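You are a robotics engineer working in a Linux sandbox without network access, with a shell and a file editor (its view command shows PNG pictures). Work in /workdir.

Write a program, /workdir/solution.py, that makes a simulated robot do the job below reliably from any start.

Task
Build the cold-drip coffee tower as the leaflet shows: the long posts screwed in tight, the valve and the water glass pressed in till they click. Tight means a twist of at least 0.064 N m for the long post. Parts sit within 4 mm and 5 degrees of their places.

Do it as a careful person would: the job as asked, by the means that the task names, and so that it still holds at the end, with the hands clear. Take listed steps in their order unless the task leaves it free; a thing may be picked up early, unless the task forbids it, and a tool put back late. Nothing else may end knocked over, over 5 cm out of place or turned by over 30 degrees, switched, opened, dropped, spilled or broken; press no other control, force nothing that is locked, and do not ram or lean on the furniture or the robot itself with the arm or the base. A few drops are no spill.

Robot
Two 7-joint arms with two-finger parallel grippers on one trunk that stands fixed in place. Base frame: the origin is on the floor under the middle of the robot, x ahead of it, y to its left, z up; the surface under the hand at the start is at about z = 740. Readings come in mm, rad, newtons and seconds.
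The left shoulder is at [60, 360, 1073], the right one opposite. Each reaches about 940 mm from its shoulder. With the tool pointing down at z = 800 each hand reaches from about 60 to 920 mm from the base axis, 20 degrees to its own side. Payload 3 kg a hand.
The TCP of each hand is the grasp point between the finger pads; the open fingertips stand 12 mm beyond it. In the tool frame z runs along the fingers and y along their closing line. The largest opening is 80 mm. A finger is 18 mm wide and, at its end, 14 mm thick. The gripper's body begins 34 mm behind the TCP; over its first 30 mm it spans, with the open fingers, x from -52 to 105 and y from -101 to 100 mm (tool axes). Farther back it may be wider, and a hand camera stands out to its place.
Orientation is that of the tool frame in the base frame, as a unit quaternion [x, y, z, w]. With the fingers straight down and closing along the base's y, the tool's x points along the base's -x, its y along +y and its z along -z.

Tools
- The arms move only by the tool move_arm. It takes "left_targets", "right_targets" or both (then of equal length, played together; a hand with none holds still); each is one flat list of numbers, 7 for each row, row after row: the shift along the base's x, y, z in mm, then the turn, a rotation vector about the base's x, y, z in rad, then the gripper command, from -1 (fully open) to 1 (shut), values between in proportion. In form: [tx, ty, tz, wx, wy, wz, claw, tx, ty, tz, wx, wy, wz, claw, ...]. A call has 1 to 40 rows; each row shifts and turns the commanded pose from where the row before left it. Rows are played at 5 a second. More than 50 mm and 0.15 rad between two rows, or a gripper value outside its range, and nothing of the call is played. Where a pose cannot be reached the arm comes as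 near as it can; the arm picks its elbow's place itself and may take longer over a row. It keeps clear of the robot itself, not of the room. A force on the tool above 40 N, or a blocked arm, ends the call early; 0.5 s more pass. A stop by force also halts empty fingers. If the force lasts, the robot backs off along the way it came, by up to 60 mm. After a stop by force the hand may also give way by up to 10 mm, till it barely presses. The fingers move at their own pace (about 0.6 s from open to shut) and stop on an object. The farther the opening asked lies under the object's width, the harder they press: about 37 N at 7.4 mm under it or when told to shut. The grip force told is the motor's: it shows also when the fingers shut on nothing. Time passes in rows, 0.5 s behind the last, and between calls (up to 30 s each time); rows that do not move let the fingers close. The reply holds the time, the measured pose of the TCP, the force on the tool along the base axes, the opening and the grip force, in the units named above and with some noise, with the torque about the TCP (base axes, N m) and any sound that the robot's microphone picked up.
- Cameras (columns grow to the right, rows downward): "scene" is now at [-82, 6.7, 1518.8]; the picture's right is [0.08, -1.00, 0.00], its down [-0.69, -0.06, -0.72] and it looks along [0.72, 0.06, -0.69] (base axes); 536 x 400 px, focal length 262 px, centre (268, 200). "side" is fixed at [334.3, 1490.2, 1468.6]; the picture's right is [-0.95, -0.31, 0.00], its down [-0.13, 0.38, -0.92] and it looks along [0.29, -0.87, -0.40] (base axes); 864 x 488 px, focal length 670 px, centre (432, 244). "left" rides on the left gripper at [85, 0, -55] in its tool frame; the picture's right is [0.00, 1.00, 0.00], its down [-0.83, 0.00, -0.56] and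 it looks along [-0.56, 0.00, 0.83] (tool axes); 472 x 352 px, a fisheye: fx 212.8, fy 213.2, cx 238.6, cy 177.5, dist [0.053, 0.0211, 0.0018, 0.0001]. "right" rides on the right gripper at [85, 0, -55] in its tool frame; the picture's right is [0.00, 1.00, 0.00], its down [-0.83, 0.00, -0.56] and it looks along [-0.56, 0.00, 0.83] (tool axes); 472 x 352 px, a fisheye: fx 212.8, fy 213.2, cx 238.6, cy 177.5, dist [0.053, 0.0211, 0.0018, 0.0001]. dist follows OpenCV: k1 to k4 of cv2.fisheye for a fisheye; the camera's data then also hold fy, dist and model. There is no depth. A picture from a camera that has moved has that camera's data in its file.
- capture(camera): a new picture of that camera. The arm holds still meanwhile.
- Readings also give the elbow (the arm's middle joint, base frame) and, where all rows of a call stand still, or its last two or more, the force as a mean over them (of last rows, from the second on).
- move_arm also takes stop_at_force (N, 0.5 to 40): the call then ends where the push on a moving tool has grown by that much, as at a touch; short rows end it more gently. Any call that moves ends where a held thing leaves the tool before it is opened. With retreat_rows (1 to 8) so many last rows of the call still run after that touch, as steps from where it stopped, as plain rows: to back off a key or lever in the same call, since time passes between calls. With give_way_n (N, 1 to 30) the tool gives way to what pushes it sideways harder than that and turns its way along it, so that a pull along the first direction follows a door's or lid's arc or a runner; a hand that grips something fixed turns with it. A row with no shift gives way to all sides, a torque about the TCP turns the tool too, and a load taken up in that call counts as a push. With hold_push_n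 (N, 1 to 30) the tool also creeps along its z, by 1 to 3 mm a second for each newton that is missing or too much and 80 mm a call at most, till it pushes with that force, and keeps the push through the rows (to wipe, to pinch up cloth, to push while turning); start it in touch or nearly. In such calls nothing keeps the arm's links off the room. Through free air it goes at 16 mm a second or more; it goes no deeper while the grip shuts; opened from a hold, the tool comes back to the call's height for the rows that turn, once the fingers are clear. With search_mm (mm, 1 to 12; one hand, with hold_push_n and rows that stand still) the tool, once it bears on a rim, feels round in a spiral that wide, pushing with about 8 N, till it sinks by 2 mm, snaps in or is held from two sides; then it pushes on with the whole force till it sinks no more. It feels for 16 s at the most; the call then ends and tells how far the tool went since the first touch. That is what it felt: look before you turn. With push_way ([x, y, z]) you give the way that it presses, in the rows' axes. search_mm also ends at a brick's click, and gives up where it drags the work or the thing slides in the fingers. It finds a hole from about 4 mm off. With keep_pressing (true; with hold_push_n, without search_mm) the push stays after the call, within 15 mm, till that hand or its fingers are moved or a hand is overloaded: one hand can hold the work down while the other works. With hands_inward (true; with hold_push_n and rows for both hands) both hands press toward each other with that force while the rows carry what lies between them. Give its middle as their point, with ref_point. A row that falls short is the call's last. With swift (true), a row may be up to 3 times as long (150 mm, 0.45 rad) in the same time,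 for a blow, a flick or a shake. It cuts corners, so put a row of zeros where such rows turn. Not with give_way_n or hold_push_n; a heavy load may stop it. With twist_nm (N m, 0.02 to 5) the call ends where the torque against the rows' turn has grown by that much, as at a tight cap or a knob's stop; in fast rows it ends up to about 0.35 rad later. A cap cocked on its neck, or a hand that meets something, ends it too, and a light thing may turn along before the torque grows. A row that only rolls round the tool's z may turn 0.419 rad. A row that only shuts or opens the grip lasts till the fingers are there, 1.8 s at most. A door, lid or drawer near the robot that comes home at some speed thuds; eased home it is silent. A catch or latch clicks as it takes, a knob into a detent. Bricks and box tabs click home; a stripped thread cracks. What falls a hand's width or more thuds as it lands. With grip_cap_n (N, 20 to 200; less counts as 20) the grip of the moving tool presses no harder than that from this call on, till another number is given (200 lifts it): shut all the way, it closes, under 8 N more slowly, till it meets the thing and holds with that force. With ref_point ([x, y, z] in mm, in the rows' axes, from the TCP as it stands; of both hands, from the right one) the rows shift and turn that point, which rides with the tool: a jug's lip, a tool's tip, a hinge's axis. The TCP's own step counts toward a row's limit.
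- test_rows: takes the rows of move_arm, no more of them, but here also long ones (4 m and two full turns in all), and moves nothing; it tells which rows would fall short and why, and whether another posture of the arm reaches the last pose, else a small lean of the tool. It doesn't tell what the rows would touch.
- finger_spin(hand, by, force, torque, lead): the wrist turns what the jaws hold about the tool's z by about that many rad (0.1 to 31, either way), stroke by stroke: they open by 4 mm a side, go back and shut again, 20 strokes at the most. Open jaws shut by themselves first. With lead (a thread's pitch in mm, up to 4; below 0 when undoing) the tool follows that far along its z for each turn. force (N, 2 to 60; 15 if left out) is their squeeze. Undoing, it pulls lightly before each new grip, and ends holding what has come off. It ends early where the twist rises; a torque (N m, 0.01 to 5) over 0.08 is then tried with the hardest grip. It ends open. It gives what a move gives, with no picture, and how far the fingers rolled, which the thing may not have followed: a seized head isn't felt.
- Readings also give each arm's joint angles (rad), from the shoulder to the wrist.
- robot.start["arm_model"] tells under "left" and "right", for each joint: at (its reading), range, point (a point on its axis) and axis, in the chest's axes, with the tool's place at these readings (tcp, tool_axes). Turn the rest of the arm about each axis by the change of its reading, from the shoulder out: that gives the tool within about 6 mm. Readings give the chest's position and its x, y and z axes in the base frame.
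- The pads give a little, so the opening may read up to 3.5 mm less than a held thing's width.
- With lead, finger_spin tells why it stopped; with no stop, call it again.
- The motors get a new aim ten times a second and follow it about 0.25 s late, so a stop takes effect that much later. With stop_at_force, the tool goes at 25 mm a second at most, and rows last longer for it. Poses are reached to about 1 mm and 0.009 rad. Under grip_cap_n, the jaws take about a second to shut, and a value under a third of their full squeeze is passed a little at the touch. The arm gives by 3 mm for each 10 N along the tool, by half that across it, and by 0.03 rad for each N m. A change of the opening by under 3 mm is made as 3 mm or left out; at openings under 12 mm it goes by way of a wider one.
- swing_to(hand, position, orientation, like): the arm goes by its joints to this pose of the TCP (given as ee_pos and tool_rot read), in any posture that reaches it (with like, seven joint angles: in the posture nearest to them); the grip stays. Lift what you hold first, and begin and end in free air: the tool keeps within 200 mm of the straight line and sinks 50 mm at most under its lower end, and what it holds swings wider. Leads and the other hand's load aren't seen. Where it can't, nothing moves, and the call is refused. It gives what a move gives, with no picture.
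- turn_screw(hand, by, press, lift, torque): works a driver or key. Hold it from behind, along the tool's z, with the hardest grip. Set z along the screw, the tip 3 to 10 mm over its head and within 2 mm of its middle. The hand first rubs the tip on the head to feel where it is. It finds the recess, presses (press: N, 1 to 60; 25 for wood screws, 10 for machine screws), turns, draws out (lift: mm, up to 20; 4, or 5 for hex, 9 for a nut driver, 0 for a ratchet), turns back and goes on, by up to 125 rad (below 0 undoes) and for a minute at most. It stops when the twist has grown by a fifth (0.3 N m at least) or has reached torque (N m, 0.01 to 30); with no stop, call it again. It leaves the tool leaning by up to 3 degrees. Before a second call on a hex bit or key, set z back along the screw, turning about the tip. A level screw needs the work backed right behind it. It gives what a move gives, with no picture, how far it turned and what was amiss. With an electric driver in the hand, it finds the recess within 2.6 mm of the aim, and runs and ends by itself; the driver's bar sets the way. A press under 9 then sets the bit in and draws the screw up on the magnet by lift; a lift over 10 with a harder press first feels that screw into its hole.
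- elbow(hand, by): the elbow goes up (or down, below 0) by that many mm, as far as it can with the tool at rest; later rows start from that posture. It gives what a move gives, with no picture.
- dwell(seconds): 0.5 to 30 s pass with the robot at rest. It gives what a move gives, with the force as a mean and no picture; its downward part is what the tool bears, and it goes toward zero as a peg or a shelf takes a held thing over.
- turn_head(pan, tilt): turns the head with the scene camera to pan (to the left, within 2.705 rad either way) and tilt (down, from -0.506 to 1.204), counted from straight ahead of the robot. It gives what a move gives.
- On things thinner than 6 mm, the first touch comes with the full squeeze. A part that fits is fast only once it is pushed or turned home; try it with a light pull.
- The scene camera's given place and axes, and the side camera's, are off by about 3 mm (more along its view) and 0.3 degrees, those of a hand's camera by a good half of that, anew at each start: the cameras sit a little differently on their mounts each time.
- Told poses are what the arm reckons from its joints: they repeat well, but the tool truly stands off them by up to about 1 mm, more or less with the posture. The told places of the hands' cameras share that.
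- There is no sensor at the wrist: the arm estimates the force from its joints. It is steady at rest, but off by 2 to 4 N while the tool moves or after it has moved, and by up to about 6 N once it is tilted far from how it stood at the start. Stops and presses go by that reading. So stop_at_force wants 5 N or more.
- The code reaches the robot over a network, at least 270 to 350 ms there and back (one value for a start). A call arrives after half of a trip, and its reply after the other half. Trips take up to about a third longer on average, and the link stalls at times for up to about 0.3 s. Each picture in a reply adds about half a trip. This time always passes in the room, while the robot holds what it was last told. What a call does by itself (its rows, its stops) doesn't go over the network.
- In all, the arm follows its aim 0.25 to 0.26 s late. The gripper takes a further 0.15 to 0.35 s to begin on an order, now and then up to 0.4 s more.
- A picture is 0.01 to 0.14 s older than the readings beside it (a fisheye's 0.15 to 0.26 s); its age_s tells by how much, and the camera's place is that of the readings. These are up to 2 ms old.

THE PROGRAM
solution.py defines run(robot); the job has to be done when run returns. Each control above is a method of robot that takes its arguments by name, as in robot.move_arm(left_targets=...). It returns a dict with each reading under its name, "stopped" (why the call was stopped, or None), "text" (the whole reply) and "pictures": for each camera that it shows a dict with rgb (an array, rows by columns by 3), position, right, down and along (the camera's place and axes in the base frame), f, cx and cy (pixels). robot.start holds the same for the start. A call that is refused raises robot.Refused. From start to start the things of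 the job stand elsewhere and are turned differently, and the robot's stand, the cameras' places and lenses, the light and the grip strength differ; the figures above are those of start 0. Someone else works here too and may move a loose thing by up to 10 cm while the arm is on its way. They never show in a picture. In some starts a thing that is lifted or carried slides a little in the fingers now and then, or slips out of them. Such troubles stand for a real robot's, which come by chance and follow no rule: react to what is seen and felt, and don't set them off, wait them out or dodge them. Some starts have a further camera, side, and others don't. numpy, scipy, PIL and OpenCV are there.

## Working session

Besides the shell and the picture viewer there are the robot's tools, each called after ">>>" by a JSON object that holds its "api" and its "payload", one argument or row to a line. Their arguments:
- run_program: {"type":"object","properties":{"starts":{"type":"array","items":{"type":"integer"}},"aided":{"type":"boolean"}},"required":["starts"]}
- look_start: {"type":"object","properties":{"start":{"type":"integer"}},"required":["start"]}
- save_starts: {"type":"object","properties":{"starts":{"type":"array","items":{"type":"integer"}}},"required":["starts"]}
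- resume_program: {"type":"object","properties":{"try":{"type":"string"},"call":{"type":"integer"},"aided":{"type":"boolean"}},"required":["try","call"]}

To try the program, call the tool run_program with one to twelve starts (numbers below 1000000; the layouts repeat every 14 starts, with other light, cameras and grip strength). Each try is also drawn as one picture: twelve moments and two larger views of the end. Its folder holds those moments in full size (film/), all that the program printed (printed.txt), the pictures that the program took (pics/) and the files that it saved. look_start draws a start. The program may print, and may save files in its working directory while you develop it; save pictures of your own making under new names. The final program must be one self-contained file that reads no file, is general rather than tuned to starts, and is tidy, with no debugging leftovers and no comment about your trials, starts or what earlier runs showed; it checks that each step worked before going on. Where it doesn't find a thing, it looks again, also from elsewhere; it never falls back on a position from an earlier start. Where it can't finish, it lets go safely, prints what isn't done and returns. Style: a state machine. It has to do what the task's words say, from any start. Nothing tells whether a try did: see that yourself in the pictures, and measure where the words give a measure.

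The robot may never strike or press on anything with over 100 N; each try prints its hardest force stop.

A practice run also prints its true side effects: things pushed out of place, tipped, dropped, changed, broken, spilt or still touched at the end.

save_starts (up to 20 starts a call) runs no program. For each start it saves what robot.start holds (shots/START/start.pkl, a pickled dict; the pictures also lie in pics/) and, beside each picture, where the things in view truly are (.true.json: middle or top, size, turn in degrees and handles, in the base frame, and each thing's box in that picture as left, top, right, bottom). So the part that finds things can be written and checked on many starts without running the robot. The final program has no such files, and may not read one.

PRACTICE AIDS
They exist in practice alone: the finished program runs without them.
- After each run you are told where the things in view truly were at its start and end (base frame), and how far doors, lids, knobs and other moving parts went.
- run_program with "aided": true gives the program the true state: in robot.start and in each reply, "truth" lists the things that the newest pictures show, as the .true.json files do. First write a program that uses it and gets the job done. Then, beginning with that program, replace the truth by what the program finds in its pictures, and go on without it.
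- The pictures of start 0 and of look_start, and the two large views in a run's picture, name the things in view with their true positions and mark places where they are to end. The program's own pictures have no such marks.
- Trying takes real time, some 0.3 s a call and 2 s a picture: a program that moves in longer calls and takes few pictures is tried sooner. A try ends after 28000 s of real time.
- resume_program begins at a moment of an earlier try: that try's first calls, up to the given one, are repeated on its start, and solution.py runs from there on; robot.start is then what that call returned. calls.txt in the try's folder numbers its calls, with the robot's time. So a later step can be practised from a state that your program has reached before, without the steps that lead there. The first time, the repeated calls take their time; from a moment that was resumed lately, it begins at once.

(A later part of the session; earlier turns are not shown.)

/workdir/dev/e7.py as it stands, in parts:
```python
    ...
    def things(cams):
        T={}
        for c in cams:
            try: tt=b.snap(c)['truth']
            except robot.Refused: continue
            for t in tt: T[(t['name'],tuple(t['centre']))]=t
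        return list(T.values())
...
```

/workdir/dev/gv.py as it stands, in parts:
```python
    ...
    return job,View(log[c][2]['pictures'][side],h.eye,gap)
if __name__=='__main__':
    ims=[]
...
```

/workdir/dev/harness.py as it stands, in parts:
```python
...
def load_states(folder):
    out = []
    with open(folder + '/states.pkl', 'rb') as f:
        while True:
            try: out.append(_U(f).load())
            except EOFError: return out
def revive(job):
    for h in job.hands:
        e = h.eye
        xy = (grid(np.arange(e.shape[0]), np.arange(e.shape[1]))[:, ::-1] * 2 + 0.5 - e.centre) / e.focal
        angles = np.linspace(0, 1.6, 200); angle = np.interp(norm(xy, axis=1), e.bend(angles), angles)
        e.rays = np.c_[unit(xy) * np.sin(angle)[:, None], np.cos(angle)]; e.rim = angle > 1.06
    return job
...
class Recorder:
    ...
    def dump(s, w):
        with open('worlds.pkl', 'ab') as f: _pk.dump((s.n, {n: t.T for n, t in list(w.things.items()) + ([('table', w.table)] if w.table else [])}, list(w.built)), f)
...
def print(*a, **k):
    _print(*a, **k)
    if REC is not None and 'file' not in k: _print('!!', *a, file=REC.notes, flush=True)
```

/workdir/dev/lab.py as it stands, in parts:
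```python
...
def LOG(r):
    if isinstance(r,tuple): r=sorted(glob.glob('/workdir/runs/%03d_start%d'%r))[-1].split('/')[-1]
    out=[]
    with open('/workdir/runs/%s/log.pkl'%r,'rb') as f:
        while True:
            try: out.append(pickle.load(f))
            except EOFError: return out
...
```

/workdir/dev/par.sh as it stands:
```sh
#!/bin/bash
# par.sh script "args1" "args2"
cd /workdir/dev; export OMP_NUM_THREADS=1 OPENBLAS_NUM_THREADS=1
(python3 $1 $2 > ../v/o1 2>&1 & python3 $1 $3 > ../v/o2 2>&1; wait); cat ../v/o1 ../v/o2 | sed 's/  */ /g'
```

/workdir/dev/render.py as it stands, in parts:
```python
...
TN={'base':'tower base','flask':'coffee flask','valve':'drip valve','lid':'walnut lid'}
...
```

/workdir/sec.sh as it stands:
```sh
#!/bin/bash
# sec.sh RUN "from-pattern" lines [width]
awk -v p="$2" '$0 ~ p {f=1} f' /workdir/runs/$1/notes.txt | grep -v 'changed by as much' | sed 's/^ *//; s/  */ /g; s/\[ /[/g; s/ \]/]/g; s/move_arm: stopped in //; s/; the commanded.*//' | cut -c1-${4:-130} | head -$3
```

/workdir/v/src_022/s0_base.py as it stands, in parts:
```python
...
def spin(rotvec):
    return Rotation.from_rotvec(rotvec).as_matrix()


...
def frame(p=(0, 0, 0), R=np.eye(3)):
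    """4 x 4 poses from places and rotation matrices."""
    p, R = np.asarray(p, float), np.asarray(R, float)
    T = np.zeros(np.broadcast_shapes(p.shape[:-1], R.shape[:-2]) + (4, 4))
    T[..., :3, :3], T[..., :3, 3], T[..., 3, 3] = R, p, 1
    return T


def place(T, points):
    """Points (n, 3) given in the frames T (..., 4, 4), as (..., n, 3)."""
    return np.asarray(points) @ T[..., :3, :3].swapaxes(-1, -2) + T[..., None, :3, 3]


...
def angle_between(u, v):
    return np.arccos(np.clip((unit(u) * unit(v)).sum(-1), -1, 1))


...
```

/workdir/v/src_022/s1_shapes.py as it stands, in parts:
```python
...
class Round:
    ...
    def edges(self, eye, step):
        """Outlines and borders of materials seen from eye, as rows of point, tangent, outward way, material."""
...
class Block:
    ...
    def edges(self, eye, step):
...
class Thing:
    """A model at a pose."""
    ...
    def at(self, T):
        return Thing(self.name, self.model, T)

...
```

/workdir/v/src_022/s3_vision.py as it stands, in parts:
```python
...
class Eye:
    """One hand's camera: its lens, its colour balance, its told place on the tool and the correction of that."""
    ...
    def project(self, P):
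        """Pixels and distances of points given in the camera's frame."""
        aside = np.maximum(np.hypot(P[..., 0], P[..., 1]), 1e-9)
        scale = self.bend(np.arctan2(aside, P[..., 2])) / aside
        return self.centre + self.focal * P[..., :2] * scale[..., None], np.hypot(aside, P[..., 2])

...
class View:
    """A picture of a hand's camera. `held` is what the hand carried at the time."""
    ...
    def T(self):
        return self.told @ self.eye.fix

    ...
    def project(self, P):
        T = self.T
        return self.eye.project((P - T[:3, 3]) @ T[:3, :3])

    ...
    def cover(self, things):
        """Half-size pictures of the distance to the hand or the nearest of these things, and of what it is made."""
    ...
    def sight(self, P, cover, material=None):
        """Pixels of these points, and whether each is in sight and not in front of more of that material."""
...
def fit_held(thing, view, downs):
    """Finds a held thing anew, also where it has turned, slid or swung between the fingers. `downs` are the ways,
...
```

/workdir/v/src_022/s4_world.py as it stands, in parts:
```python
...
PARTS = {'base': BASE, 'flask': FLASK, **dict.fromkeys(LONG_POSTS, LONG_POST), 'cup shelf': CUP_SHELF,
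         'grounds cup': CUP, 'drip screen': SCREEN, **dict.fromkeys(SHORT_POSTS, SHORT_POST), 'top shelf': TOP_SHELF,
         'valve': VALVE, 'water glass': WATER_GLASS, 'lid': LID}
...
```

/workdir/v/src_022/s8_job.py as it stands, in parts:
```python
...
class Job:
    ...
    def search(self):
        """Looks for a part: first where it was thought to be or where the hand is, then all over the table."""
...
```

View /workdir/v/hv.png

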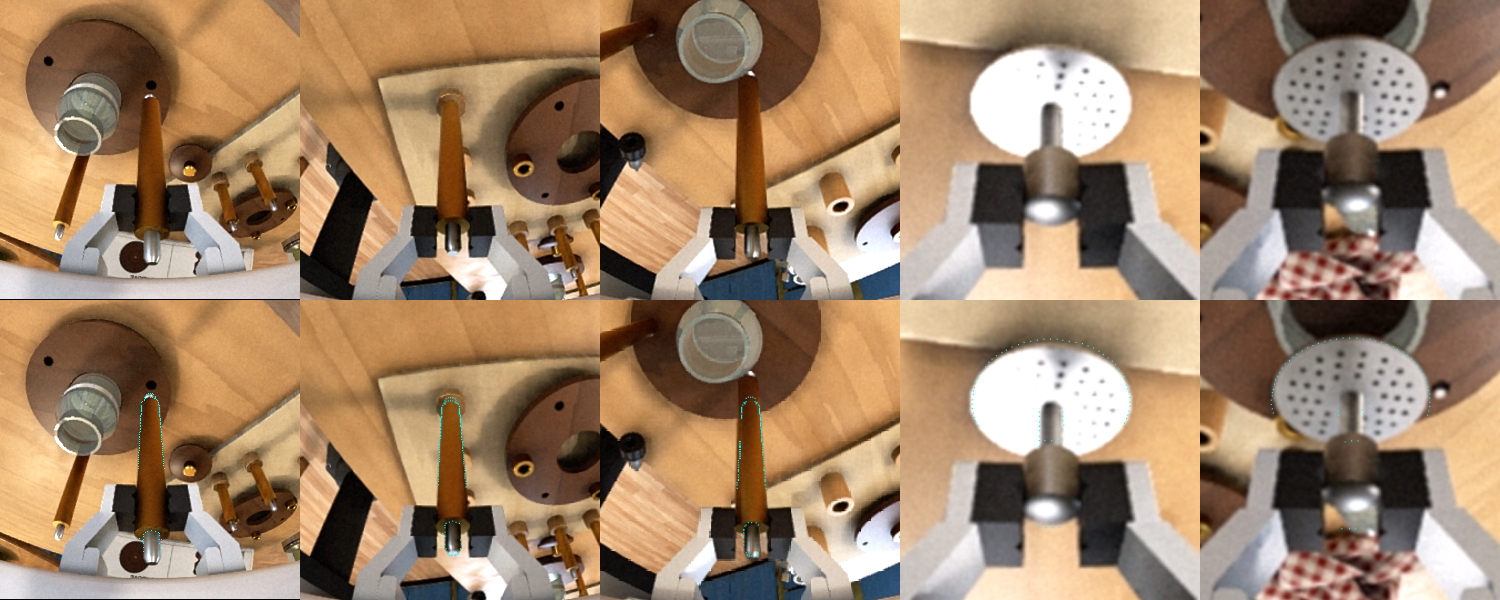

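```bash
cd /workdir && cat > dev/mkheld.py <<'EOF'
"""collects the pictures of held parts, with the truth, into v/held_RUN.pkl"""
from render import *
for d in sys.argv[1:]:
    d = d.rstrip('/').split('/')[-1]
    if os.path.exists('/workdir/v/held_%s.pkl' % d): continue
    log = LOG(d); st = load_states('/workdir/runs/' + d); out = []
    for k, (c, state, job) in enumerate(st):
        if state != 'lift': continue
        h = job.hand; end = next((x[0] for x in st[k:] if not x[2].hand.load), len(log) - 1); looks = []; gap = h.gap
        for i in range(c + 1, end + 1):
            name, kw, r = log[i]
            if name == 'capture':
                if gap < 1.5 or gap > h.gap + 4: break
                tt = r['truth']['things'] if isinstance(r['truth'], dict) else r['truth']
                v = View(r['pictures'][h.side], h.eye, gap); m = (v.tool @ h.load.T @ np.r_[h.load.model.middle, 1])[:3]
                cand = [t for t in tt if t['name'] == TN.get(job.name, job.name.rstrip(' 123'))]
                looks.append((i, r['pictures'][h.side], gap, min(cand, key=lambda t: norm(m - t['centre'])) if cand else None, [x[1] for x in st if x[0] < i][-1]))
            else: gap = r[h.side + '_finger_gap']
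        out.append(dict(run=d, name=job.name, T=h.load.T, eye=h.eye.__dict__, down=job.down, looks=looks))
    pickle.dump(out, open('/workdir/v/held_%s.pkl' % d, 'wb')); print(d, len(out), sum(len(o['looks']) for o in out))
EOF
cat > dev/held.py <<'EOF'
"""held.py PATTERN half: replays fit_held along the recorded carries"""
from render import *
import re, types
def carries(pattern, half=None):
    out = [c for f in sorted(glob.glob('/workdir/v/held_*.pkl')) for c in pickle.load(open(f, 'rb')) if re.search(pattern, c['run'] + ' ' + c['name'])]
    for c in out if half is None else out[half::2]:
        e = Eye.__new__(Eye); e.__dict__.update(c['eye']); revive(types.SimpleNamespace(hands=[types.SimpleNamespace(eye=e)])); c['e'] = e
        yield c
def replay(c, most=7):
    load, down = Thing(c['name'], PARTS[c['name']], c['T']), c['down']
    for i, pic, gap, truth, state in c['looks'][:most]:
        v = View(pic, c['e'], gap); downs, down = np.array([down, -v.tool[2, :3]]), -v.tool[2, :3]
        t, q = fit_held(load.at(v.tool @ load.T), v, downs); load = t.at(inv(v.tool) @ t.T)
        if truth: yield i, state, v, t, q, (truth['centre'] - t.middle) @ v.tool[:3, :3], truth['tilt'] - np.degrees(angle_between(t.axis, Z)), truth
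if __name__ == '__main__':
    stats = {}; t0 = time.time(); n = 0
    for c in carries(sys.argv[1], int(sys.argv[2]) if len(sys.argv) > 2 else None):
        bad = []
        for i, state, v, t, q, e, dt, _ in replay(c):
            n += 1; stats.setdefault(c['name'].rstrip(' 123'), []).append(np.r_[e, dt, q])
            if norm(e) > 2.6 or abs(dt) > 3.5: bad.append('%d%s %.2f %s %+.0f' % (i, state[0], q, e.round().astype(int), dt))
        if bad: print(c['run'], c['name'], len(bad), '/', min(7, len(c['looks'])), '|', ' | '.join(bad[:1] + bad[1:][-1:]))
    for k, s in stats.items(): s = np.array(s); print(k, len(s), 'bad', ((norm(s[:, :3], axis=1) > 2.6) | (abs(s[:, 3]) > 3.5)).sum(), 'median', np.median(s, 0), 'abs', np.median(abs(s[:, :4]), 0))
    print('%.2f s a look' % ((time.time() - t0) / n))
EOF
cd dev; ./par.sh mkheld.py "$(ls -d ../runs/017_* ../runs/021_start[04])" "$(ls -d ../runs/022_* ../runs/021_start7 ../runs/021_start12)"; time ./par.sh held.py ". 0" ". 1"
```

```text
017_start10 15 46
017_start2 18 50
017_start3 16 58
017_start6 16 97
021_start0 15 46
021_start4 7 21
021_start12 14 67
021_start7 12 37
022_start29 18 99
022_start32 19 110
022_start35 15 46
022_start40 17 62
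 held [0.59 0.62 0.5 0.44 0.48 0.59 0.54] [0.3, 1.4, 6.6, 13.7, 8.8, 0.4, 2.1] True
 held [0.5 0.51 0.28 0.53 0.49 0.5 0.27] [0.2, 0.5, 10.4, 1.1, 0.1, 3.4, 8.9] True
 held [0.48 0.49 0.54 0.27 0.26 0.48 0.49] [0.1, 0.3, 1.7, 10.4, 8.9, 0.1, 3.6] True
017_start2 long post 3 1 / 3 | 198i 0.56 [-1 0 3] +0
 held [0.52 0.46 0.51 0.5 0.57 0.52 0.42] [0.7, 8.2, 5.8, 2.8, 2.0, 1.6, 10.5] True
 held [0.41 0.44 0.27 0.27 0.42 0.27 0.41] [0.4, 0.6, 9.0, 11.7, 0.8, 7.5, 2.3] True
 held [0.63 0.66 0.63 0.58 0.49 0.61 0.43] [0.3, 0.5, 0.7, 4.3, 5.8, 1.9, 7.9] True
 held [0.52 0.42 0.55 0.42 0.57 0.46 0.45] [0.2, 8.0, 2.5, 13.5, 0.6, 2.3, 5.5] True
 held [0.59 0.63 0.58 0.54 0.62 0.65 0.6 ] [0.4, 0.6, 1.9, 1.2, 3.1, 1.5, 4.1] True
 held [0.66 0.69 0.68 0.7 0.65 0.59 0.6 ] [0.6, 0.8, 1.8, 4.1, 6.7, 3.9, 9.5] True
 held [0.61 0.59 0.71 0.54 0.64 0.48 0.45] [0.3, 4.7, 0.3, 8.2, 1.9, 11.3, 6.3] True
 held [0.6 0.68 0.66 0.39 0.38 0.39 0.63] [0.1, 5.4, 3.8, 6.8, 20.0, 16.9, 3.3] True
017_start3 water glass 4 / 6 | 474r 0.68 [-2 0 -2] +10 | 481l 0.77 [-4 -1 -3] +10
 held [0.41 0.4 0.45 0.31 0.18 0.16 0.2 ] [0.6, 1.0, 0.4, 1.7, 10.4, 7.3, 4.0] True
 held [0.54 0.56 0.58 0.53 0.53 0.5 0.45] [0.6, 2.7, 0.5, 0.9, 1.1, 3.2, 3.7] True
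 held [0.27 0.3 0.31 0.29 0.29 0.3 0.22] [0.3, 26.6, 23.6, 21.0, 26.7, 28.5, 20.3] True
 held [0.32 0.32 0.34 0.17 0.32 0.17 0.24] [0.1, 0.2, 1.8, 5.0, 1.1, 7.6, 3.5] True
021_start0 short post 1 1 / 3 | 311i 0.72 [3 0 1] -0
 held [0.39 0.44 0.49 0.45 0.48 0.37 0.34] [0.5, 4.4, 5.8, 1.8, 2.5, 6.1, 4.8] True
021_start0 valve 2 / 2 | 394l 0.49 [-4 0 -2] +15 | 396l 0.60 [-4 0 -3] +16
021_start12 short post 1 2 / 3 | 346i 0.72 [ 3 -1 1] -0 | 348i 0.64 [ 2 -1 1] -1
 held [0.62 0.67 0.59 0.64 0.56 0.61 0.48] [0.3, 2.9, 5.3, 1.6, 7.2, 1.0, 9.3] True
 held [0.46 0.55 0.44 0.43 0.43 0.39 0.46] [0.4, 1.3, 5.2, 10.1, 8.5, 13.1, 1.2] True
021_start12 short post 3 5 / 5 | 386l 0.70 [ 3 -2 0] -0 | 399p 0.42 [ 2 -1 4] -0
021_start4 long post 2 1 / 3 | 132i 0.62 [3 0 0] -1
 held [0.63 0.65 0.62 0.58 0.6 0.52 0.5 ] [0.2, 1.0, 1.1, 1.5, 3.0, 4.6, 6.1] True
 held [0.58 0.63 0.62 0.66 0.61 0.63 0.64] [0.3, 11.1, 14.2, 8.1, 16.9, 10.1, 7.3] True
 held [0.39 0.4 0.41 0.37 0.42 0.38 0.32] [0.1, 0.3, 1.7, 1.6, 4.3, 10.4, 2.2] True
021_start7 valve 4 / 4 | 421l 0.66 [ 3 1 -5] -3 | 431p 0.30 [ 5 1 -5] +1
022_start29 long post 1 2 / 3 | 80l 0.72 [1 0 3] -0 | 82i 0.71 [1 0 2] +1
022_start29 grounds cup 1 / 3 | 280i 0.70 [0 0 3] -0
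 held [0.38 0.39 0.42 0.28 0.26 0.26 0.44] [0.4, 2.6, 0.7, 5.6, 12.5, 8.8, 2.5] True
 held [0.48 0.5 0.47 0.51 0.43 0.39 0.48] [0.1, 0.5, 2.4, 3.1, 4.9, 7.7, 1.6] True
 held [0.22 0.17 0.22 0.3 0.18 0.29 0.24] [0.4, 13.3, 11.2, 6.1, 10.1, 8.2, 3.1] True
 held [0.21 0.29 0.23 0.3 0.16 0.34 0.14] [0.2, 9.3, 12.3, 10.9, 12.1, 7.7, 15.3] True
 held [0.53 0.53 0.52 0.55 0.51 0.53 0.44] [0.4, 0.8, 3.6, 2.4, 5.1, 0.8, 6.4] True
 held [0.54 0.62 0.61 0.37 0.58 0.38 0.51] [0.5, 6.3, 4.1, 6.6, 1.6, 10.6, 0.7] True
022_start29 drip screen 6 / 7 | 337l 0.44 [-1 -1 4] -1 | 352r 0.53 [-1 0 4] +0
 held [0.66 0.61 0.74 0.7 0.6 0.54 0.55] [0.9, 4.4, 1.3, 1.1, 4.1, 7.5, 7.9] True
022_start29 short post 2 3 / 3 | 449l 0.74 [ 2 -1 1] +1 | 453i 0.62 [ 2 -1 1] -0
 held [0.67 0.48 0.74 0.4 0.37 0.39 0.38] [0.7, 7.4, 5.3, 21.3, 16.6, 22.7, 20.5] True
022_start29 water glass 7 / 7 | 536l 0.74 [-3 -1 -4] +11 | 557i 0.81 [-4 -1 -4] +11
 held [0.31 0.36 0.37 0.35 0.39 0.33 0.32] [0.5, 0.4, 1.6, 1.1, 2.9, 0.4, 4.0] True
 held [0.39 0.43 0.39 0.37 0.39 0.36 0.33] [0.3, 1.9, 1.2, 2.3, 0.9, 2.7, 1.9] True
022_start29 lid 2 / 3 | 716i 0.39 [3 0 0] -2 | 718i 0.39 [ 3 0 -1] +2
 held [0.56 0.58 0.59 0.59 0.59 0.56 0.55] [0.4, 11.5, 17.1, 15.2, 8.2, 0.6, 10.2] True
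 held [0.46 0.57 0.51 0.57 0.54 0.51 0.48] [0.5, 16.9, 25.0, 18.3, 13.8, 10.3, 7.3] True
022_start32 long post 3 7 / 7 | 186l 0.56 [-1 -1 19] -0 | 207i 0.59 [13 -1 0] +12
022_start32 drip screen 2 / 3 | 459l 0.63 [2 1 2] -1 | 461i 0.52 [3 0 1] +2
 held [0.63 0.6 0.66 0.56 0.49 0.57 0.51] [0.7, 1.3, 2.7, 4.8, 7.8, 5.7, 9.1] True
 held [0.55 0.51 0.57 0.48 0.58 0.51 0.43] [0.9, 5.0, 0.9, 8.5, 1.8, 2.2, 11.8] True
022_start32 short post 2 2 / 3 | 504i 0.63 [0 0 4] -0 | 506i 0.55 [-1 -1 2] -0
 held [0.52 0.55 0.52 0.4 0.5 0.44 0.43] [0.2, 1.2, 1.6, 9.9, 4.6, 6.0, 7.8] True
 held [0.48 0.54 0.49 0.49 0.38 0.41 0.35] [0.4, 1.3, 0.7, 2.7, 3.3, 2.5, 5.2] True
 held [0.22 0.26 0.25 0.18 0.25 0.17 0.19] [1.1, 1.8, 1.7, 4.5, 3.3, 5.1, 4.1] True
 held [0.16 0.19 0.27 0.2 0.16 0.13 0.05] [1.0, 8.1, 11.4, 3.5, 5.0, 10.0, 2.9] True
 held [0.11 0.22 0.29 0.19 0.11 0.12 0.18] [0.1, 8.9, 11.1, 5.9, 8.4, 3.2, 2.9] True
 held [0.07 0.3 0.21 0.16 0.08 0.16 0.09] [0.1, 6.1, 3.3, 11.6, 8.6, 8.9, 12.2] True
 held [0.1 0.27 0.2 0.16 0.12 0.11 0.07] [0.0, 6.5, 3.7, 12.4, 9.5, 8.3, 2.3] True
 held [0.09 0.25 0.19 0.09 0.28 0.06 0.13] [0.1, 6.7, 3.7, 12.0, 9.8, 11.8, 8.6] True
 held [0.1 0.29 0.24 0.2 0.16 0.08 0.08] [0.1, 8.0, 4.7, 12.1, 2.7, 11.5, 9.3] True
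022_start32 lid 6 / 7 | 688i 0.16 [-3 0 2] -0 | 707i 0.10 [-4 -1 2] -0
 held [0.56 0.61 0.62 0.58 0.61 0.55 0.58] [0.1, 8.1, 5.1, 11.1, 6.9, 14.2, 4.3] True
022_start35 valve 4 / 4 | 444l 0.62 [ 2 1 -3] -2 | 454p 0.28 [ 4 1 -3] +1
 held [0.5 0.47 0.42 0.49 0.56 0.48 0.38] [0.2, 2.8, 6.0, 1.4, 3.1, 3.7, 9.8] True
 held [0.09 0.23 0.15 0.17 0.21 0.13 0.12] [0.1, 10.8, 13.9, 14.0, 8.9, 8.9, 10.5] True
 held [0.09 0.27 0.21 0.12 0.25 0.14 0.15] [0.2, 11.0, 14.3, 7.0, 9.3, 3.8, 9.8] True
022_start40 drip screen 6 / 7 | 325i 0.56 [-1 0 5] +3 | 340i 0.47 [-1 0 5] +1
 held [0.56 0.57 0.64 0.63 0.52 0.59 0.59] [0.4, 1.2, 1.3, 2.4, 3.0, 5.1, 4.1] True
flask 12 bad 0 median [ 0.06 -0.04 1.45 -0.32 0.71] abs [0.26 0.26 1.45 0.34]
long post 71 bad 11 median [ 1.2 -0.28 0.98 -0.22 0.67] abs [1.2 0.44 0.98 0.37]
cup shelf 12 bad 0 median [ 0.42 -0.36 0.25 -0.17 0.48] abs [0.42 0.4 0.34 0.25]
drip screen 26 bad 14 median [ 0.08 -0.19 1.96 0.55 0.53] abs [1.17 0.38 1.96 0.62]
short post 57 bad 13 median [ 1.2 -0.33 1.12 -0.2 0.64] abs [1.2 0.43 1.12 0.27]
top shelf 15 bad 0 median [ 0.09 -0.43 0.16 -0.14 0.53] abs [0.21 0.43 0.26 0.29]
water glass 28 bad 11 median [-0.67 -0.47 1.09 0.35 0.66] abs [0.72 0.47 2.11 0.43]
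lid 23 bad 8 median [-0.25 -0.33 0.86 -0.2 0.39] abs [1.23 0.34 0.86 0.25]
grounds cup 24 bad 1 median [-0.14 -0.03 1.79 -0.08 0.6 ] abs [0.29 0.31 1.79 0.44]
valve 31 bad 10 median [ 0.92 0.01 0.45 -0.07 0.5 ] abs [1.06 0.51 1.2 1.04]
0.30 s a look
 held [0.5 0.51 0.49 0.54 0.43 0.52 0.48] [0.5, 4.7, 7.9, 2.1, 12.9, 1.9, 11.1] True
 held [0.54 0.54 0.49 0.51 0.57 0.48 0.48] [0.7, 0.8, 2.7, 3.1, 1.0, 3.9, 3.7] True
017_start10 grounds cup 1 / 3 | 267l 0.54 [0 0 0] -4
017_start10 valve 2 / 4 | 408i 0.57 [-1 0 3] +1 | 414p 0.07 [-2 0 1] -0
 held [0.19 0.48 0.47 0.45 0.42 0.43 0.29] [0.2, 10.9, 12.7, 9.2, 7.5, 9.8, 6.7] True
017_start2 drip screen 1 / 1 | 295l 0.48 [ 10 0 -10] +10
 held [0.63 0.66 0.49 0.65 0.39 0.47 0.5 ] [0.6, 2.7, 8.2, 1.0, 9.1, 2.4, 6.5] True
 held [0.55 0.63 0.59 0.46 0.52 0.46 0.39] [0.1, 2.0, 0.4, 5.9, 2.1, 4.4, 8.8] True
 held [0.47 0.45 0.45 0.48 0.45 0.52 0.51] [0.5, 10.7, 2.2, 13.2, 11.5, 12.5, 11.8] True
 held [0.52 0.45 0.53 0.52 0.57 0.54 0.54] [0.2, 1.7, 0.7, 4.5, 4.2, 5.2, 6.6] True
 held [0.57 0.58 0.6 0.58 0.58 0.55 0.56] [0.2, 1.7, 5.4, 2.4, 3.7, 7.1, 5.6] True
017_start2 valve 3 / 3 | 424l 0.52 [-8 -1 -8] +44 | 428l 0.57 [ -4 0 -10] +44
 held [0.04 0.11 0.09 0.08 0.09 0.08 0.1 ] [0.3, 3.6, 9.6, 6.1, 8.5, 8.0, 6.1] True
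 held [0.48 0.46 0.4 0.36 0.5 0.53 0.36] [0.3, 5.9, 8.0, 10.2, 3.9, 1.6, 10.3] True
 held [0.4 0.32 0.31 0.43 0.3 0.41 0.26] [0.4, 5.9, 3.3, 0.8, 7.9, 2.7, 9.8] True
 held [0.66 0.39 0.67 0.38 0.36 0.69 0.35] [0.4, 18.8, 1.7, 15.4, 20.1, 5.9, 24.1] True
021_start0 drip screen 3 / 3 | 287l 0.49 [1 0 3] -2 | 291i 0.47 [ 1 -1 3] +2
 held [0.65 0.68 0.64 0.67 0.65 0.55 0.68] [0.6, 3.1, 1.4, 1.3, 1.8, 2.6, 1.5] True
 held [0.56 0.57 0.57 0.52 0.52 0.59 0.61] [0.5, 3.6, 6.8, 10.6, 2.4, 1.7, 7.1] True
021_start0 valve 3 / 4 | 414l 0.65 [ 2 4 -3] +3 | 418i 0.71 [ 1 4 -3] +11
 held [0.29 0.31 0.34 0.09 0.16 0.29 0.02] [0.2, 0.5, 3.3, 11.5, 7.5, 0.4, 14.5] True
 held [0.3 0.36 0.31 0.3 0.09 0.29] [0.0, 2.4, 4.8, 0.0, 11.6, 1.3] True
 held [0.64 0.69 0.67 0.65 0.69 0.57 0.56] [0.5, 1.1, 4.4, 7.0, 1.5, 11.4, 4.7] True
021_start4 long post 3 1 / 3 | 188i 0.64 [3 0 1] +1
 held [0.5 0.61 0.5 0.52 0.31 0.58 0.27] [0.8, 2.4, 2.0, 4.6, 3.5, 1.5, 7.4] True
021_start7 drip screen 3 / 3 | 313l 0.61 [2 0 2] -4 | 317i 0.56 [2 0 2] +4
 held [0.44 0.43 0.33 0.29 0.27 0.47 0.26] [0.3, 0.4, 4.3, 6.1, 9.7, 1.3, 6.8] True
 held [0.48 0.48 0.51 0.53 0.47 0.46 0.3 ] [0.1, 1.8, 2.2, 1.2, 0.6, 3.3, 2.9] True
 held [0.08 0.37 0.38 0.32 0.3 0.19 0.14] [1.1, 12.7, 12.2, 11.7, 13.0, 10.0, 8.0] True
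 held [0.08 0.26 0.21 0.21 0.27 0.24 0.26] [0.2, 8.4, 8.5, 8.7, 11.7, 6.5, 10.3] True
 held [0.07 0.6 0.58 0.45 0.45 0.58 0.42] [0.1, 13.0, 14.2, 12.3, 13.0, 11.9, 14.7] True
022_start29 drip screen 4 / 7 | 301i 0.53 [1 0 3] -3 | 312r 0.08 [ 5 0 14] -5
 held [0.07 0.28 0.12 0.25 0.12 0.08 0.08] [0.2, 12.7, 8.0, 11.5, 12.7, 4.9, 7.4] True
022_start29 drip screen 4 / 4 | 377l 0.55 [1 0 2] -5 | 387p 0.07 [3 0 2] -0
 held [0.54 0.55 0.51 0.58 0.52 0.52 0.37] [0.3, 4.1, 5.6, 1.8, 7.5, 0.7, 3.8] True
 held [0.54 0.6 0.6 0.48 0.43 0.54 0.5 ] [0.3, 9.7, 6.7, 15.6, 12.4, 12.6, 7.7] True
 held [0.37 0.47 0.48 0.43 0.47 0.36 0.39] [0.1, 2.0, 4.5, 2.2, 8.1, 4.6, 0.2] True
 held [0.31 0.39 0.37 0.42 0.48 0.31 0.35] [0.1, 3.4, 7.2, 2.2, 4.1, 10.7, 3.7] True
022_start29 short post 1 4 / 5 | 422l 0.58 [-1 1 1] +4 | 435p 0.46 [-2 -1 -1] -2
 held [0.63 0.64 0.63 0.55 0.6 0.66 0.52] [0.7, 0.7, 3.4, 10.2, 6.2, 0.5, 12.9] True
022_start32 short post 1 1 / 3 | 485i 0.58 [ 1 -1 2] +1
 held [0.47 0.54 0.39 0.47 0.49 0.5 0.48] [0.7, 2.1, 5.6, 2.2, 1.1, 3.7, 3.9] True
022_start32 valve 2 / 2 | 567l 0.54 [-1 0 0] -9 | 569l 0.53 [0 0 0] -9
 held [0.29 0.26 0.33 0.22 0.18 0.27 0.16] [0.2, 7.0, 1.0, 8.9, 15.7, 3.4, 12.6] True
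022_start32 water glass 2 / 2 | 616l 0.29 [-1 0 4] -1 | 618l 0.29 [-2 0 5] +3
 held [0.53 0.35 0.56 0.5 0.54 0.31 0.29] [0.8, 5.5, 1.2, 1.0, 2.0, 7.5, 9.1] True
 held [0.46 0.46 0.26 0.24 0.42 0.49 0.46] [0.1, 0.1, 9.7, 7.8, 3.5, 1.1, 0.3] True
 held [0.48 0.28 0.49 0.47 0.56 0.24 0.51] [0.0, 9.4, 0.1, 3.6, 1.2, 12.0, 0.3] True
 held [0.49 0.52 0.49 0.45 0.33 0.29 0.28] [0.8, 1.6, 0.9, 2.8, 3.0, 5.9, 7.2] True
022_start35 drip screen 1 / 3 | 340i 0.61 [2 0 1] +3
022_start40 grounds cup 1 / 3 | 301l 0.62 [ 0 -1 2] -0
 held [0.51 0.53 0.47 0.45 0.33 0.55 0.29] [0.3, 1.5, 1.1, 3.2, 7.4, 3.3, 10.4] True
 held [0.11 0.18 0.14 0.16 0.23 0.14 0.13] [0.1, 14.8, 5.5, 3.0, 7.5, 12.3, 9.2] True
 held [0.11 0.19 0.15 0.14 0.13 0.13 0.11] [0.1, 14.9, 12.3, 14.8, 5.3, 3.5, 12.4] True
022_start40 drip screen 4 / 5 | 380i 0.55 [ 0 -1 3] -0 | 391p 0.11 [-1 0 4] -0
 held [0.73 0.75 0.76 0.55 0.66 0.56 0.52] [0.4, 0.9, 1.8, 5.0, 2.5, 4.8, 7.5] True
 held [0.48 0.37 0.38 0.49 0.41 0.52 0.36] [0.2, 12.4, 8.5, 0.7, 5.0, 1.6, 10.5] True
 held [0.53 0.56 0.56 0.53 0.28 0.29 0.23] [0.6, 0.6, 2.5, 0.7, 6.9, 9.3, 11.3] True
 held [0.58 0.65 0.58 0.58 0.55 0.33 0.32] [0.4, 1.4, 0.7, 4.0, 1.3, 9.8, 7.0] True
long post 52 bad 1 median [ 0.8 -0.38 1.12 -0.14 0.69] abs [0.8 0.42 1.12 0.36]
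grounds cup 12 bad 2 median [-0.05 -0.42 1.72 -0.21 0.6 ] abs [0.18 0.42 1.72 0.31]
short post 47 bad 5 median [ 0.7 -0.23 1.18 -0.14 0.65] abs [0.95 0.35 1.19 0.3 ]
valve 29 bad 10 median [-0.42 -0.42 0.59 -0.06 0.57] abs [1.08 0.53 1.1 0.97]
water glass 37 bad 2 median [-0.39 0.02 1.66 0.19 0.63] abs [0.61 0.31 1.66 0.48]
flask 24 bad 0 median [ 0.26 -0.52 1.44 0. 0.72] abs [0.4 0.52 1.44 0.29]
cup shelf 28 bad 0 median [ 0.09 -0.35 0.34 -0.32 0.43] abs [0.42 0.49 0.46 0.36]
drip screen 35 bad 20 median [ 1.35 -0.21 1.72 -0.19 0.53] abs [1.35 0.3 1.9 1.56]
top shelf 27 bad 0 median [-0.19 0.11 0.33 -0.21 0.49] abs [0.42 0.38 0.33 0.26]
lid 10 bad 0 median [ 0.74 0.14 0.57 -0.22 0.5 ] abs [0.74 0.31 0.79 0.66]
0.33 s a look
real	1m41.471s
user	2m49.523s
sys	0m2.373s
```

```bash
cd /workdir && sed -i 's/^import re, types/import re, types, lab\nlab.note = lambda *a: None/' dev/held.py && cat > dev/heldv.py <<'EOF'
"""heldv.py 'PATTERN:call' ...: estimate (cyan) and truth (red)"""
from held import *
def true_pose(v, t, truth):
    a = np.radians(np.arange(-60, 60, 0.5)); R = spin(a[:, None] * v.tool[:3, 1]) @ t.T[:3, :3]
    lever = t.middle - v.tool[:3, 3]; M = v.tool[:3, 3] + spin(a[:, None] * v.tool[:3, 1]) @ lever
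    k = (np.abs(np.degrees(angle_between(R[:, :, 2], Z)) - truth['tilt']) + 0.02 * norm(M - truth['centre'], axis=1) + 0.5 * abs(a)).argmin()
    return t.at(frame(truth['centre'] + Z - R[k] @ t.model.middle, R[k]))
def draw(v, things, size=370):
    t = things[0]; uv, d = v.project(t.middle); r = max(18, int(t.model.radius / d * 213 * 1.3)); z = size / (2 * r)
    im = cv2.warpAffine(np.clip((v.rgb / 255) ** 0.7 * 280, 0, 255).astype(np.uint8), np.array([[z, 0, size / 2 - z * uv[0]], [0, z, size / 2 - z * uv[1]]]), (size, size), flags=cv2.INTER_CUBIC)
    for t, col in zip(things, [(0, 255, 255), (255, 0, 0)]):
        eye = (inv(t.T) @ v.T)[:3, 3]; P = place(t.T, t.model.edges(eye, 1.5)[0]); p, seen = v.sight(P, v.cover([]))
        for u, w in (p[seen] - uv) * z + size / 2: cv2.circle(im, (int(round(u)), int(round(w))), 1, col, -1)
    return im
if __name__ == '__main__':
    ims = []
    for a in sys.argv[1:]:
        pat, call = a.split(':')
        for c in carries(pat):
            if int(call) in [l[0] for l in c['looks']]:
                for i, state, v, t, q, e, dt, truth in replay(c, 99):
                    if i == int(call): ims.append(draw(v, [t, true_pose(v, t, truth)])); cv2.putText(ims[-1], '%s %.2f' % (a, q), (5, 15), 0, 0.5, (255, 255, 0)); break
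    ims += [ims[0] * 0] * (-len(ims) % 4)
    cv2.imwrite('/workdir/v/hv.png', np.vstack([np.hstack(ims[k:k + 4]) for k in range(0, len(ims), 4)])[..., ::-1])
EOF
sed -n '/^FLASK = /,$p' src/s1_shapes.py; ./py heldv.py 022_start40:323 022_start40:325 021_start7:313 022_start29:337 022_start29:536 017_start3:474 017_start2:424 021_start7:421 022_start32:688 022_start32:616 017_start2:295 022_start32:567 && echo ok
```

```text
FLASK = Model(Round((0, 0, GLASS), (26, 0, GLASS), (29, 2.5, GLASS), (29, 28.9, WHITE), (29, 37.5, GLASS),
                    (29, 44.3, GLASS), (19.8, 59, GLASS), (19.8, 72.1, GLASS), (17.1, 72.1, GLASS), (17.1, 59, GLASS),
                    (26.5, 44, GLASS), (26.5, 4, GLASS), (0, 4, GLASS)))
CUP = Model(Round((0, 0, GLASS), (4.1, 0, GLASS), (4.3, 9, GLASS), (25, 20.6, GLASS), (25, 46.1, GLASS),
                  (29.4, 46.1, GLASS), (29.4, 50.1, GLASS), (25, 50.1, GLASS), (25, 66, GLASS), (22.3, 66, GLASS),
                  (22.3, 49.2, GROUNDS), (0, 49.2, GROUNDS)))
SCREEN = Model(Round((0, 0, STEEL), (20.4, 0, STEEL), (20.4, 2.8, STEEL), (3, 2.8, STEEL), (3, 19.3, STEEL),
                     (6.45, 19.3, STEEL), (6.45, 34, STEEL), (0, 34, STEEL)))
VALVE = Model(Round((0, 0, STEEL), (1.7, 0, STEEL), (2.5, 10, STEEL), (8.3, 15.5, STEEL), (8.3, 40, BLACK),
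                    (14.8, 40, BLACK), (14.8, 55.8, BLACK), (5.8, 55.8, BLACK), (5.8, 44, BLACK), (0, 44, BLACK)))
WATER_GLASS = Model(Round((0, 0, BRASS), (3.7, 0, BRASS), (5.6, 3, BRASS), (5.6, 10.9, GLASS), (24, 19.7, GLASS),
                          (29, 32.4, GLASS), (29, 79, GLASS), (26.5, 79, GLASS), (26.5, 33, GLASS), (22, 22, GLASS),
                          (0, 14, GLASS), lines=[(29, z) for z in (40, 50, 60, 70)]))
LID = Model(Round((0, 0, WALNUT), (23.8, 0, WALNUT), (23.8, 6.7, WALNUT), (29.4, 6.7, WALNUT), (29.4, 11.2, WALNUT),
                  (8, 14.2, BRASS), (8, 29, BRASS), (0, 29, BRASS)))


class Thing:
    """A model at a pose."""

    def __init__(self, name, model, T=None):
        self.name, self.model, self.T = name, model, T

    @cached_property
    def middle(self):
        return place(self.T, [self.model.middle])[0]

    @cached_property
    def top(self):
        return place(self.T, self.model.surface(12))[:, 2].max()

    @property
    def axis(self):
        return self.T[:3, 2]

    def at(self, T):
        return Thing(self.name, self.model, T)

    def distance(self, P):
        return self.model.distance((P - self.T[:3, 3]) @ self.T[:3, :3])


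ok
```

View /workdir/v/hv.png

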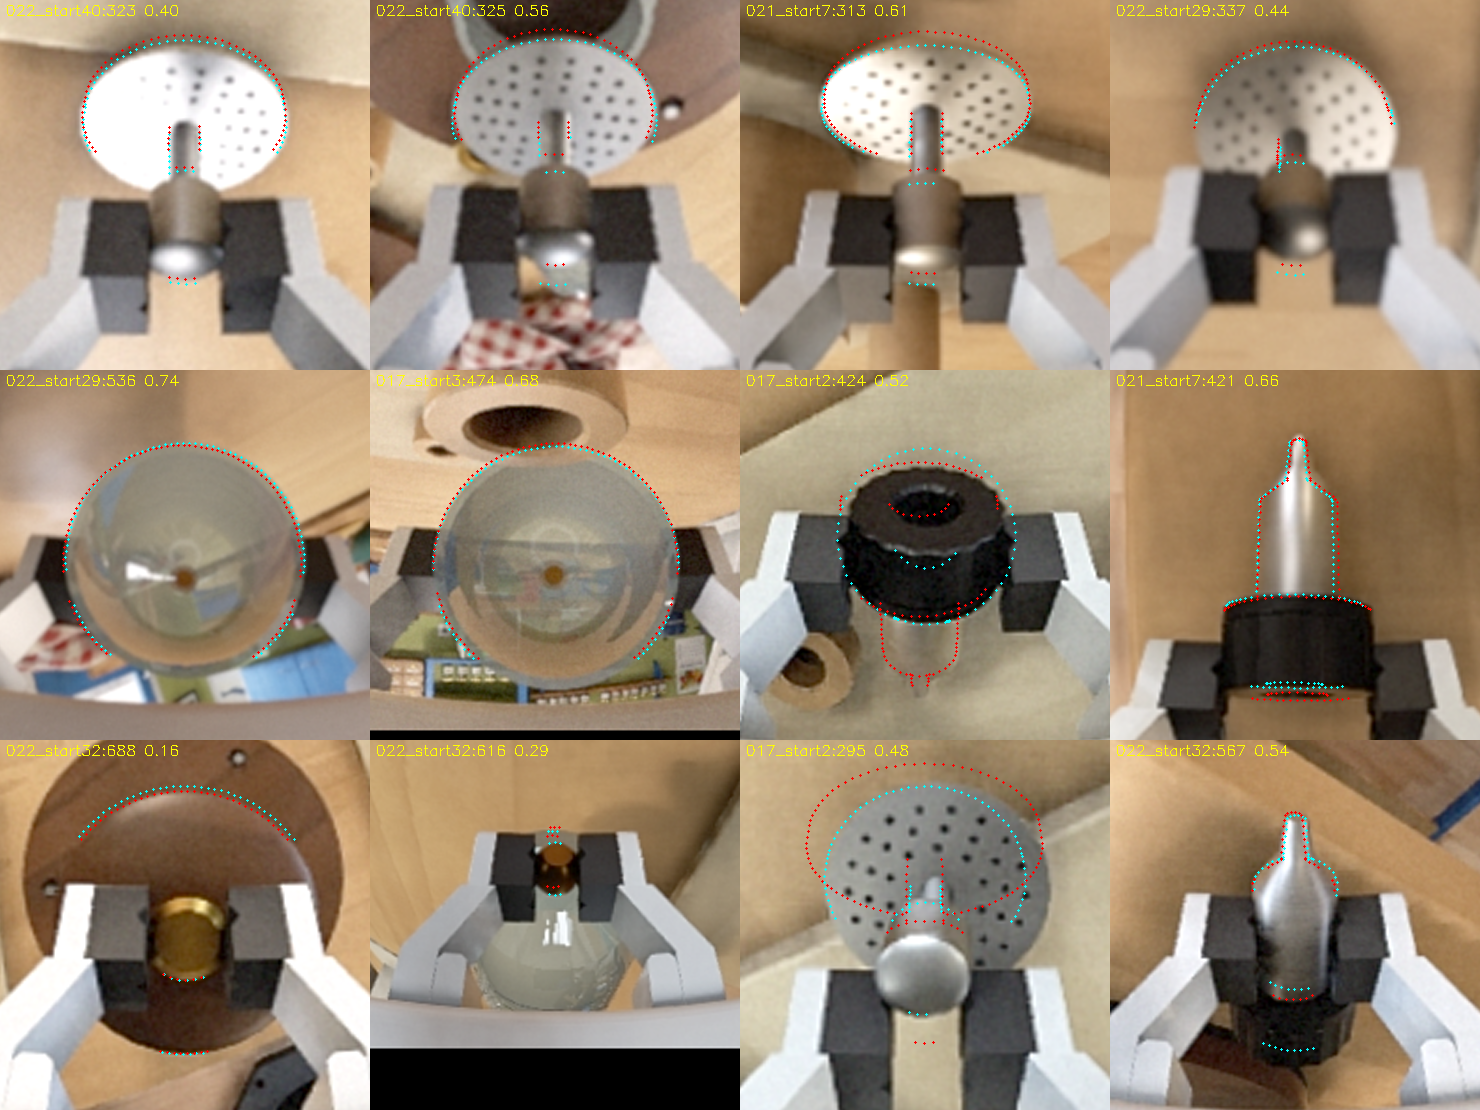

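```bash
cd /workdir && sed -n '/^class Round/,/^class Block/p' src/s1_shapes.py | sed -n '/def edges/,$p' | grep -v '^\s*$'; ./py - <<'EOF'
from held import *
for c in carries('.'):
    m=PARTS[c['name']]; last=place(c['T'],[m.middle])[0]+[0,0,1]; out=[]; lt=None
    for i,pic,gap,t,state in c['looks'][:12]:
        if not t: continue
        T=View(pic,c['e'],gap).tool; p=(t['centre']-T[:3,3])@T[:3,:3]
        d=p-last
        if norm(d)>(3.5 if lt is None else 2.6): out.append('%d%s %s%s'%(i,state[:2],d.round().astype(int),'' if lt is not None else ' tilt%+.0f'%(t['tilt']-np.degrees(angle_between((T@c['T'])[:3,2],Z)))))
        last=p; lt=t['tilt']
    if out: print(c['run'][1:].replace('start',''),c['name'],'|'.join(out).replace('  ',' '))
EOF
./sec.sh 022_start35 "lay valve" 16
```

```text
    def edges(self, eye, step):
        """Outlines and borders of materials seen from eye, as rows of point, tangent, outward way, material."""
        rows, aside, bearing = [], math.hypot(eye[0], eye[1]), math.atan2(eye[1], eye[0])
        def radial(angle, r, z):
            return np.stack(np.broadcast_arrays(r * np.cos(angle), r * np.sin(angle), z), -1)
        for i in self.faces:
            (r, z), (nr, nz), along = self.a[i], self.normal[i], self.b[i] - self.a[i]
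            if r > 0:
                angle = bearing + span(0, 2 * np.pi, min(step / r, 0.5))[:-1]
                P, before, after = radial(angle, r, z), radial(angle, *self.normal[i - 1]), radial(angle, nr, nz)
                sees_before, sees_after = (((eye - P) * n).sum(1) > 0 for n in (before, after))
                convex = self.normal[i - 1] @ along < -1e-6
                outline = (sees_before != sees_after) & convex
                border = sees_before & sees_after & (self.material[i - 1] != self.material[i])
                way = np.where(outline[:, None], before + after, radial(angle, *along))
                material = np.where(sees_before, self.material[i - 1], self.material[i])
                rows.append(np.c_[P, radial(angle + np.pi / 2, 1, 0), way, material][outline | border])
            cos = (nr * r - nz * (eye[2] - z)) / (nr * aside) if nr > 0.01 and aside > 0 else 2
            if abs(cos) < 1:
                count = max(1, round(norm(along) / step))
                t = (np.arange(count) + 0.5) / count
                for angle in bearing + math.acos(cos) * np.array([-1, 1]):
                    same = np.r_[radial(angle, *along), radial(angle, nr, nz), self.material[i]]
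                    rows.append(np.c_[radial(angle, r + t * along[0], z + t * along[1]), np.tile(same, (count, 1))])
        for r, z in self.lines:
            angle = bearing + span(-1, 1, 2 * step / r) * (aside > 2 * r)
            rows.append(np.c_[radial(angle, r, z), radial(angle + np.pi / 2, 1, 0), np.tile([*Z, INK], (len(angle), 1))])
        return np.concatenate(rows)
class Block:
17_2 drip screen 295li [11 0 0] tilt+6
21_0 valve 414li [ 2 4 -4] tilt+3|424pr [ 2 -3 0]
22_29 grounds cup 278in [1 1 3]
22_29 drip screen 354la [-1 0 3]
22_32 long post 3 186li [-1 0 18] tilt-0|188in [12 -1 -1]
22_32 lid 688in [-1 0 2]
22_35 water glass 469in [ 3 0 -1]
```

```bash
cd /workdir; ls; wc -l src/*; cat mk.sh; ls runs | tail -20
```

```text
dev
mk.sh
nt.sh
pics
py
rs.sh
runs
sec.sh
shots
solution.py
src
start0
v
    86 src/s0_base.py
   233 src/s1_shapes.py
    57 src/s2_scene.py
   430 src/s3_vision.py
   218 src/s4_world.py
   167 src/s5_arm.py
   235 src/s6_plan.py
   163 src/s7_hand.py
   499 src/s8_job.py
  2088 total
#!/bin/bash
# mk.sh clean      -> clean solution.py
# mk.sh [dev/x.py] -> with harness (and that experiment)
cd /workdir
if [ "$1" = clean ]; then cat src/s*.py | grep -v '# DEBUG$' > solution.py; else cat src/s*.py dev/harness.py "$@" > solution.py; fi
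python3 -m py_compile solution.py && rm -rf __pycache__ && wc -l solution.py
016_start9
017_start10
017_start2
017_start3
017_start6
018_start10
019_start18
019_start21
019_start4
019_start7
020_start4
020_start7
021_start0
021_start12
021_start4
021_start7
022_start29
022_start32
022_start35
022_start40
```

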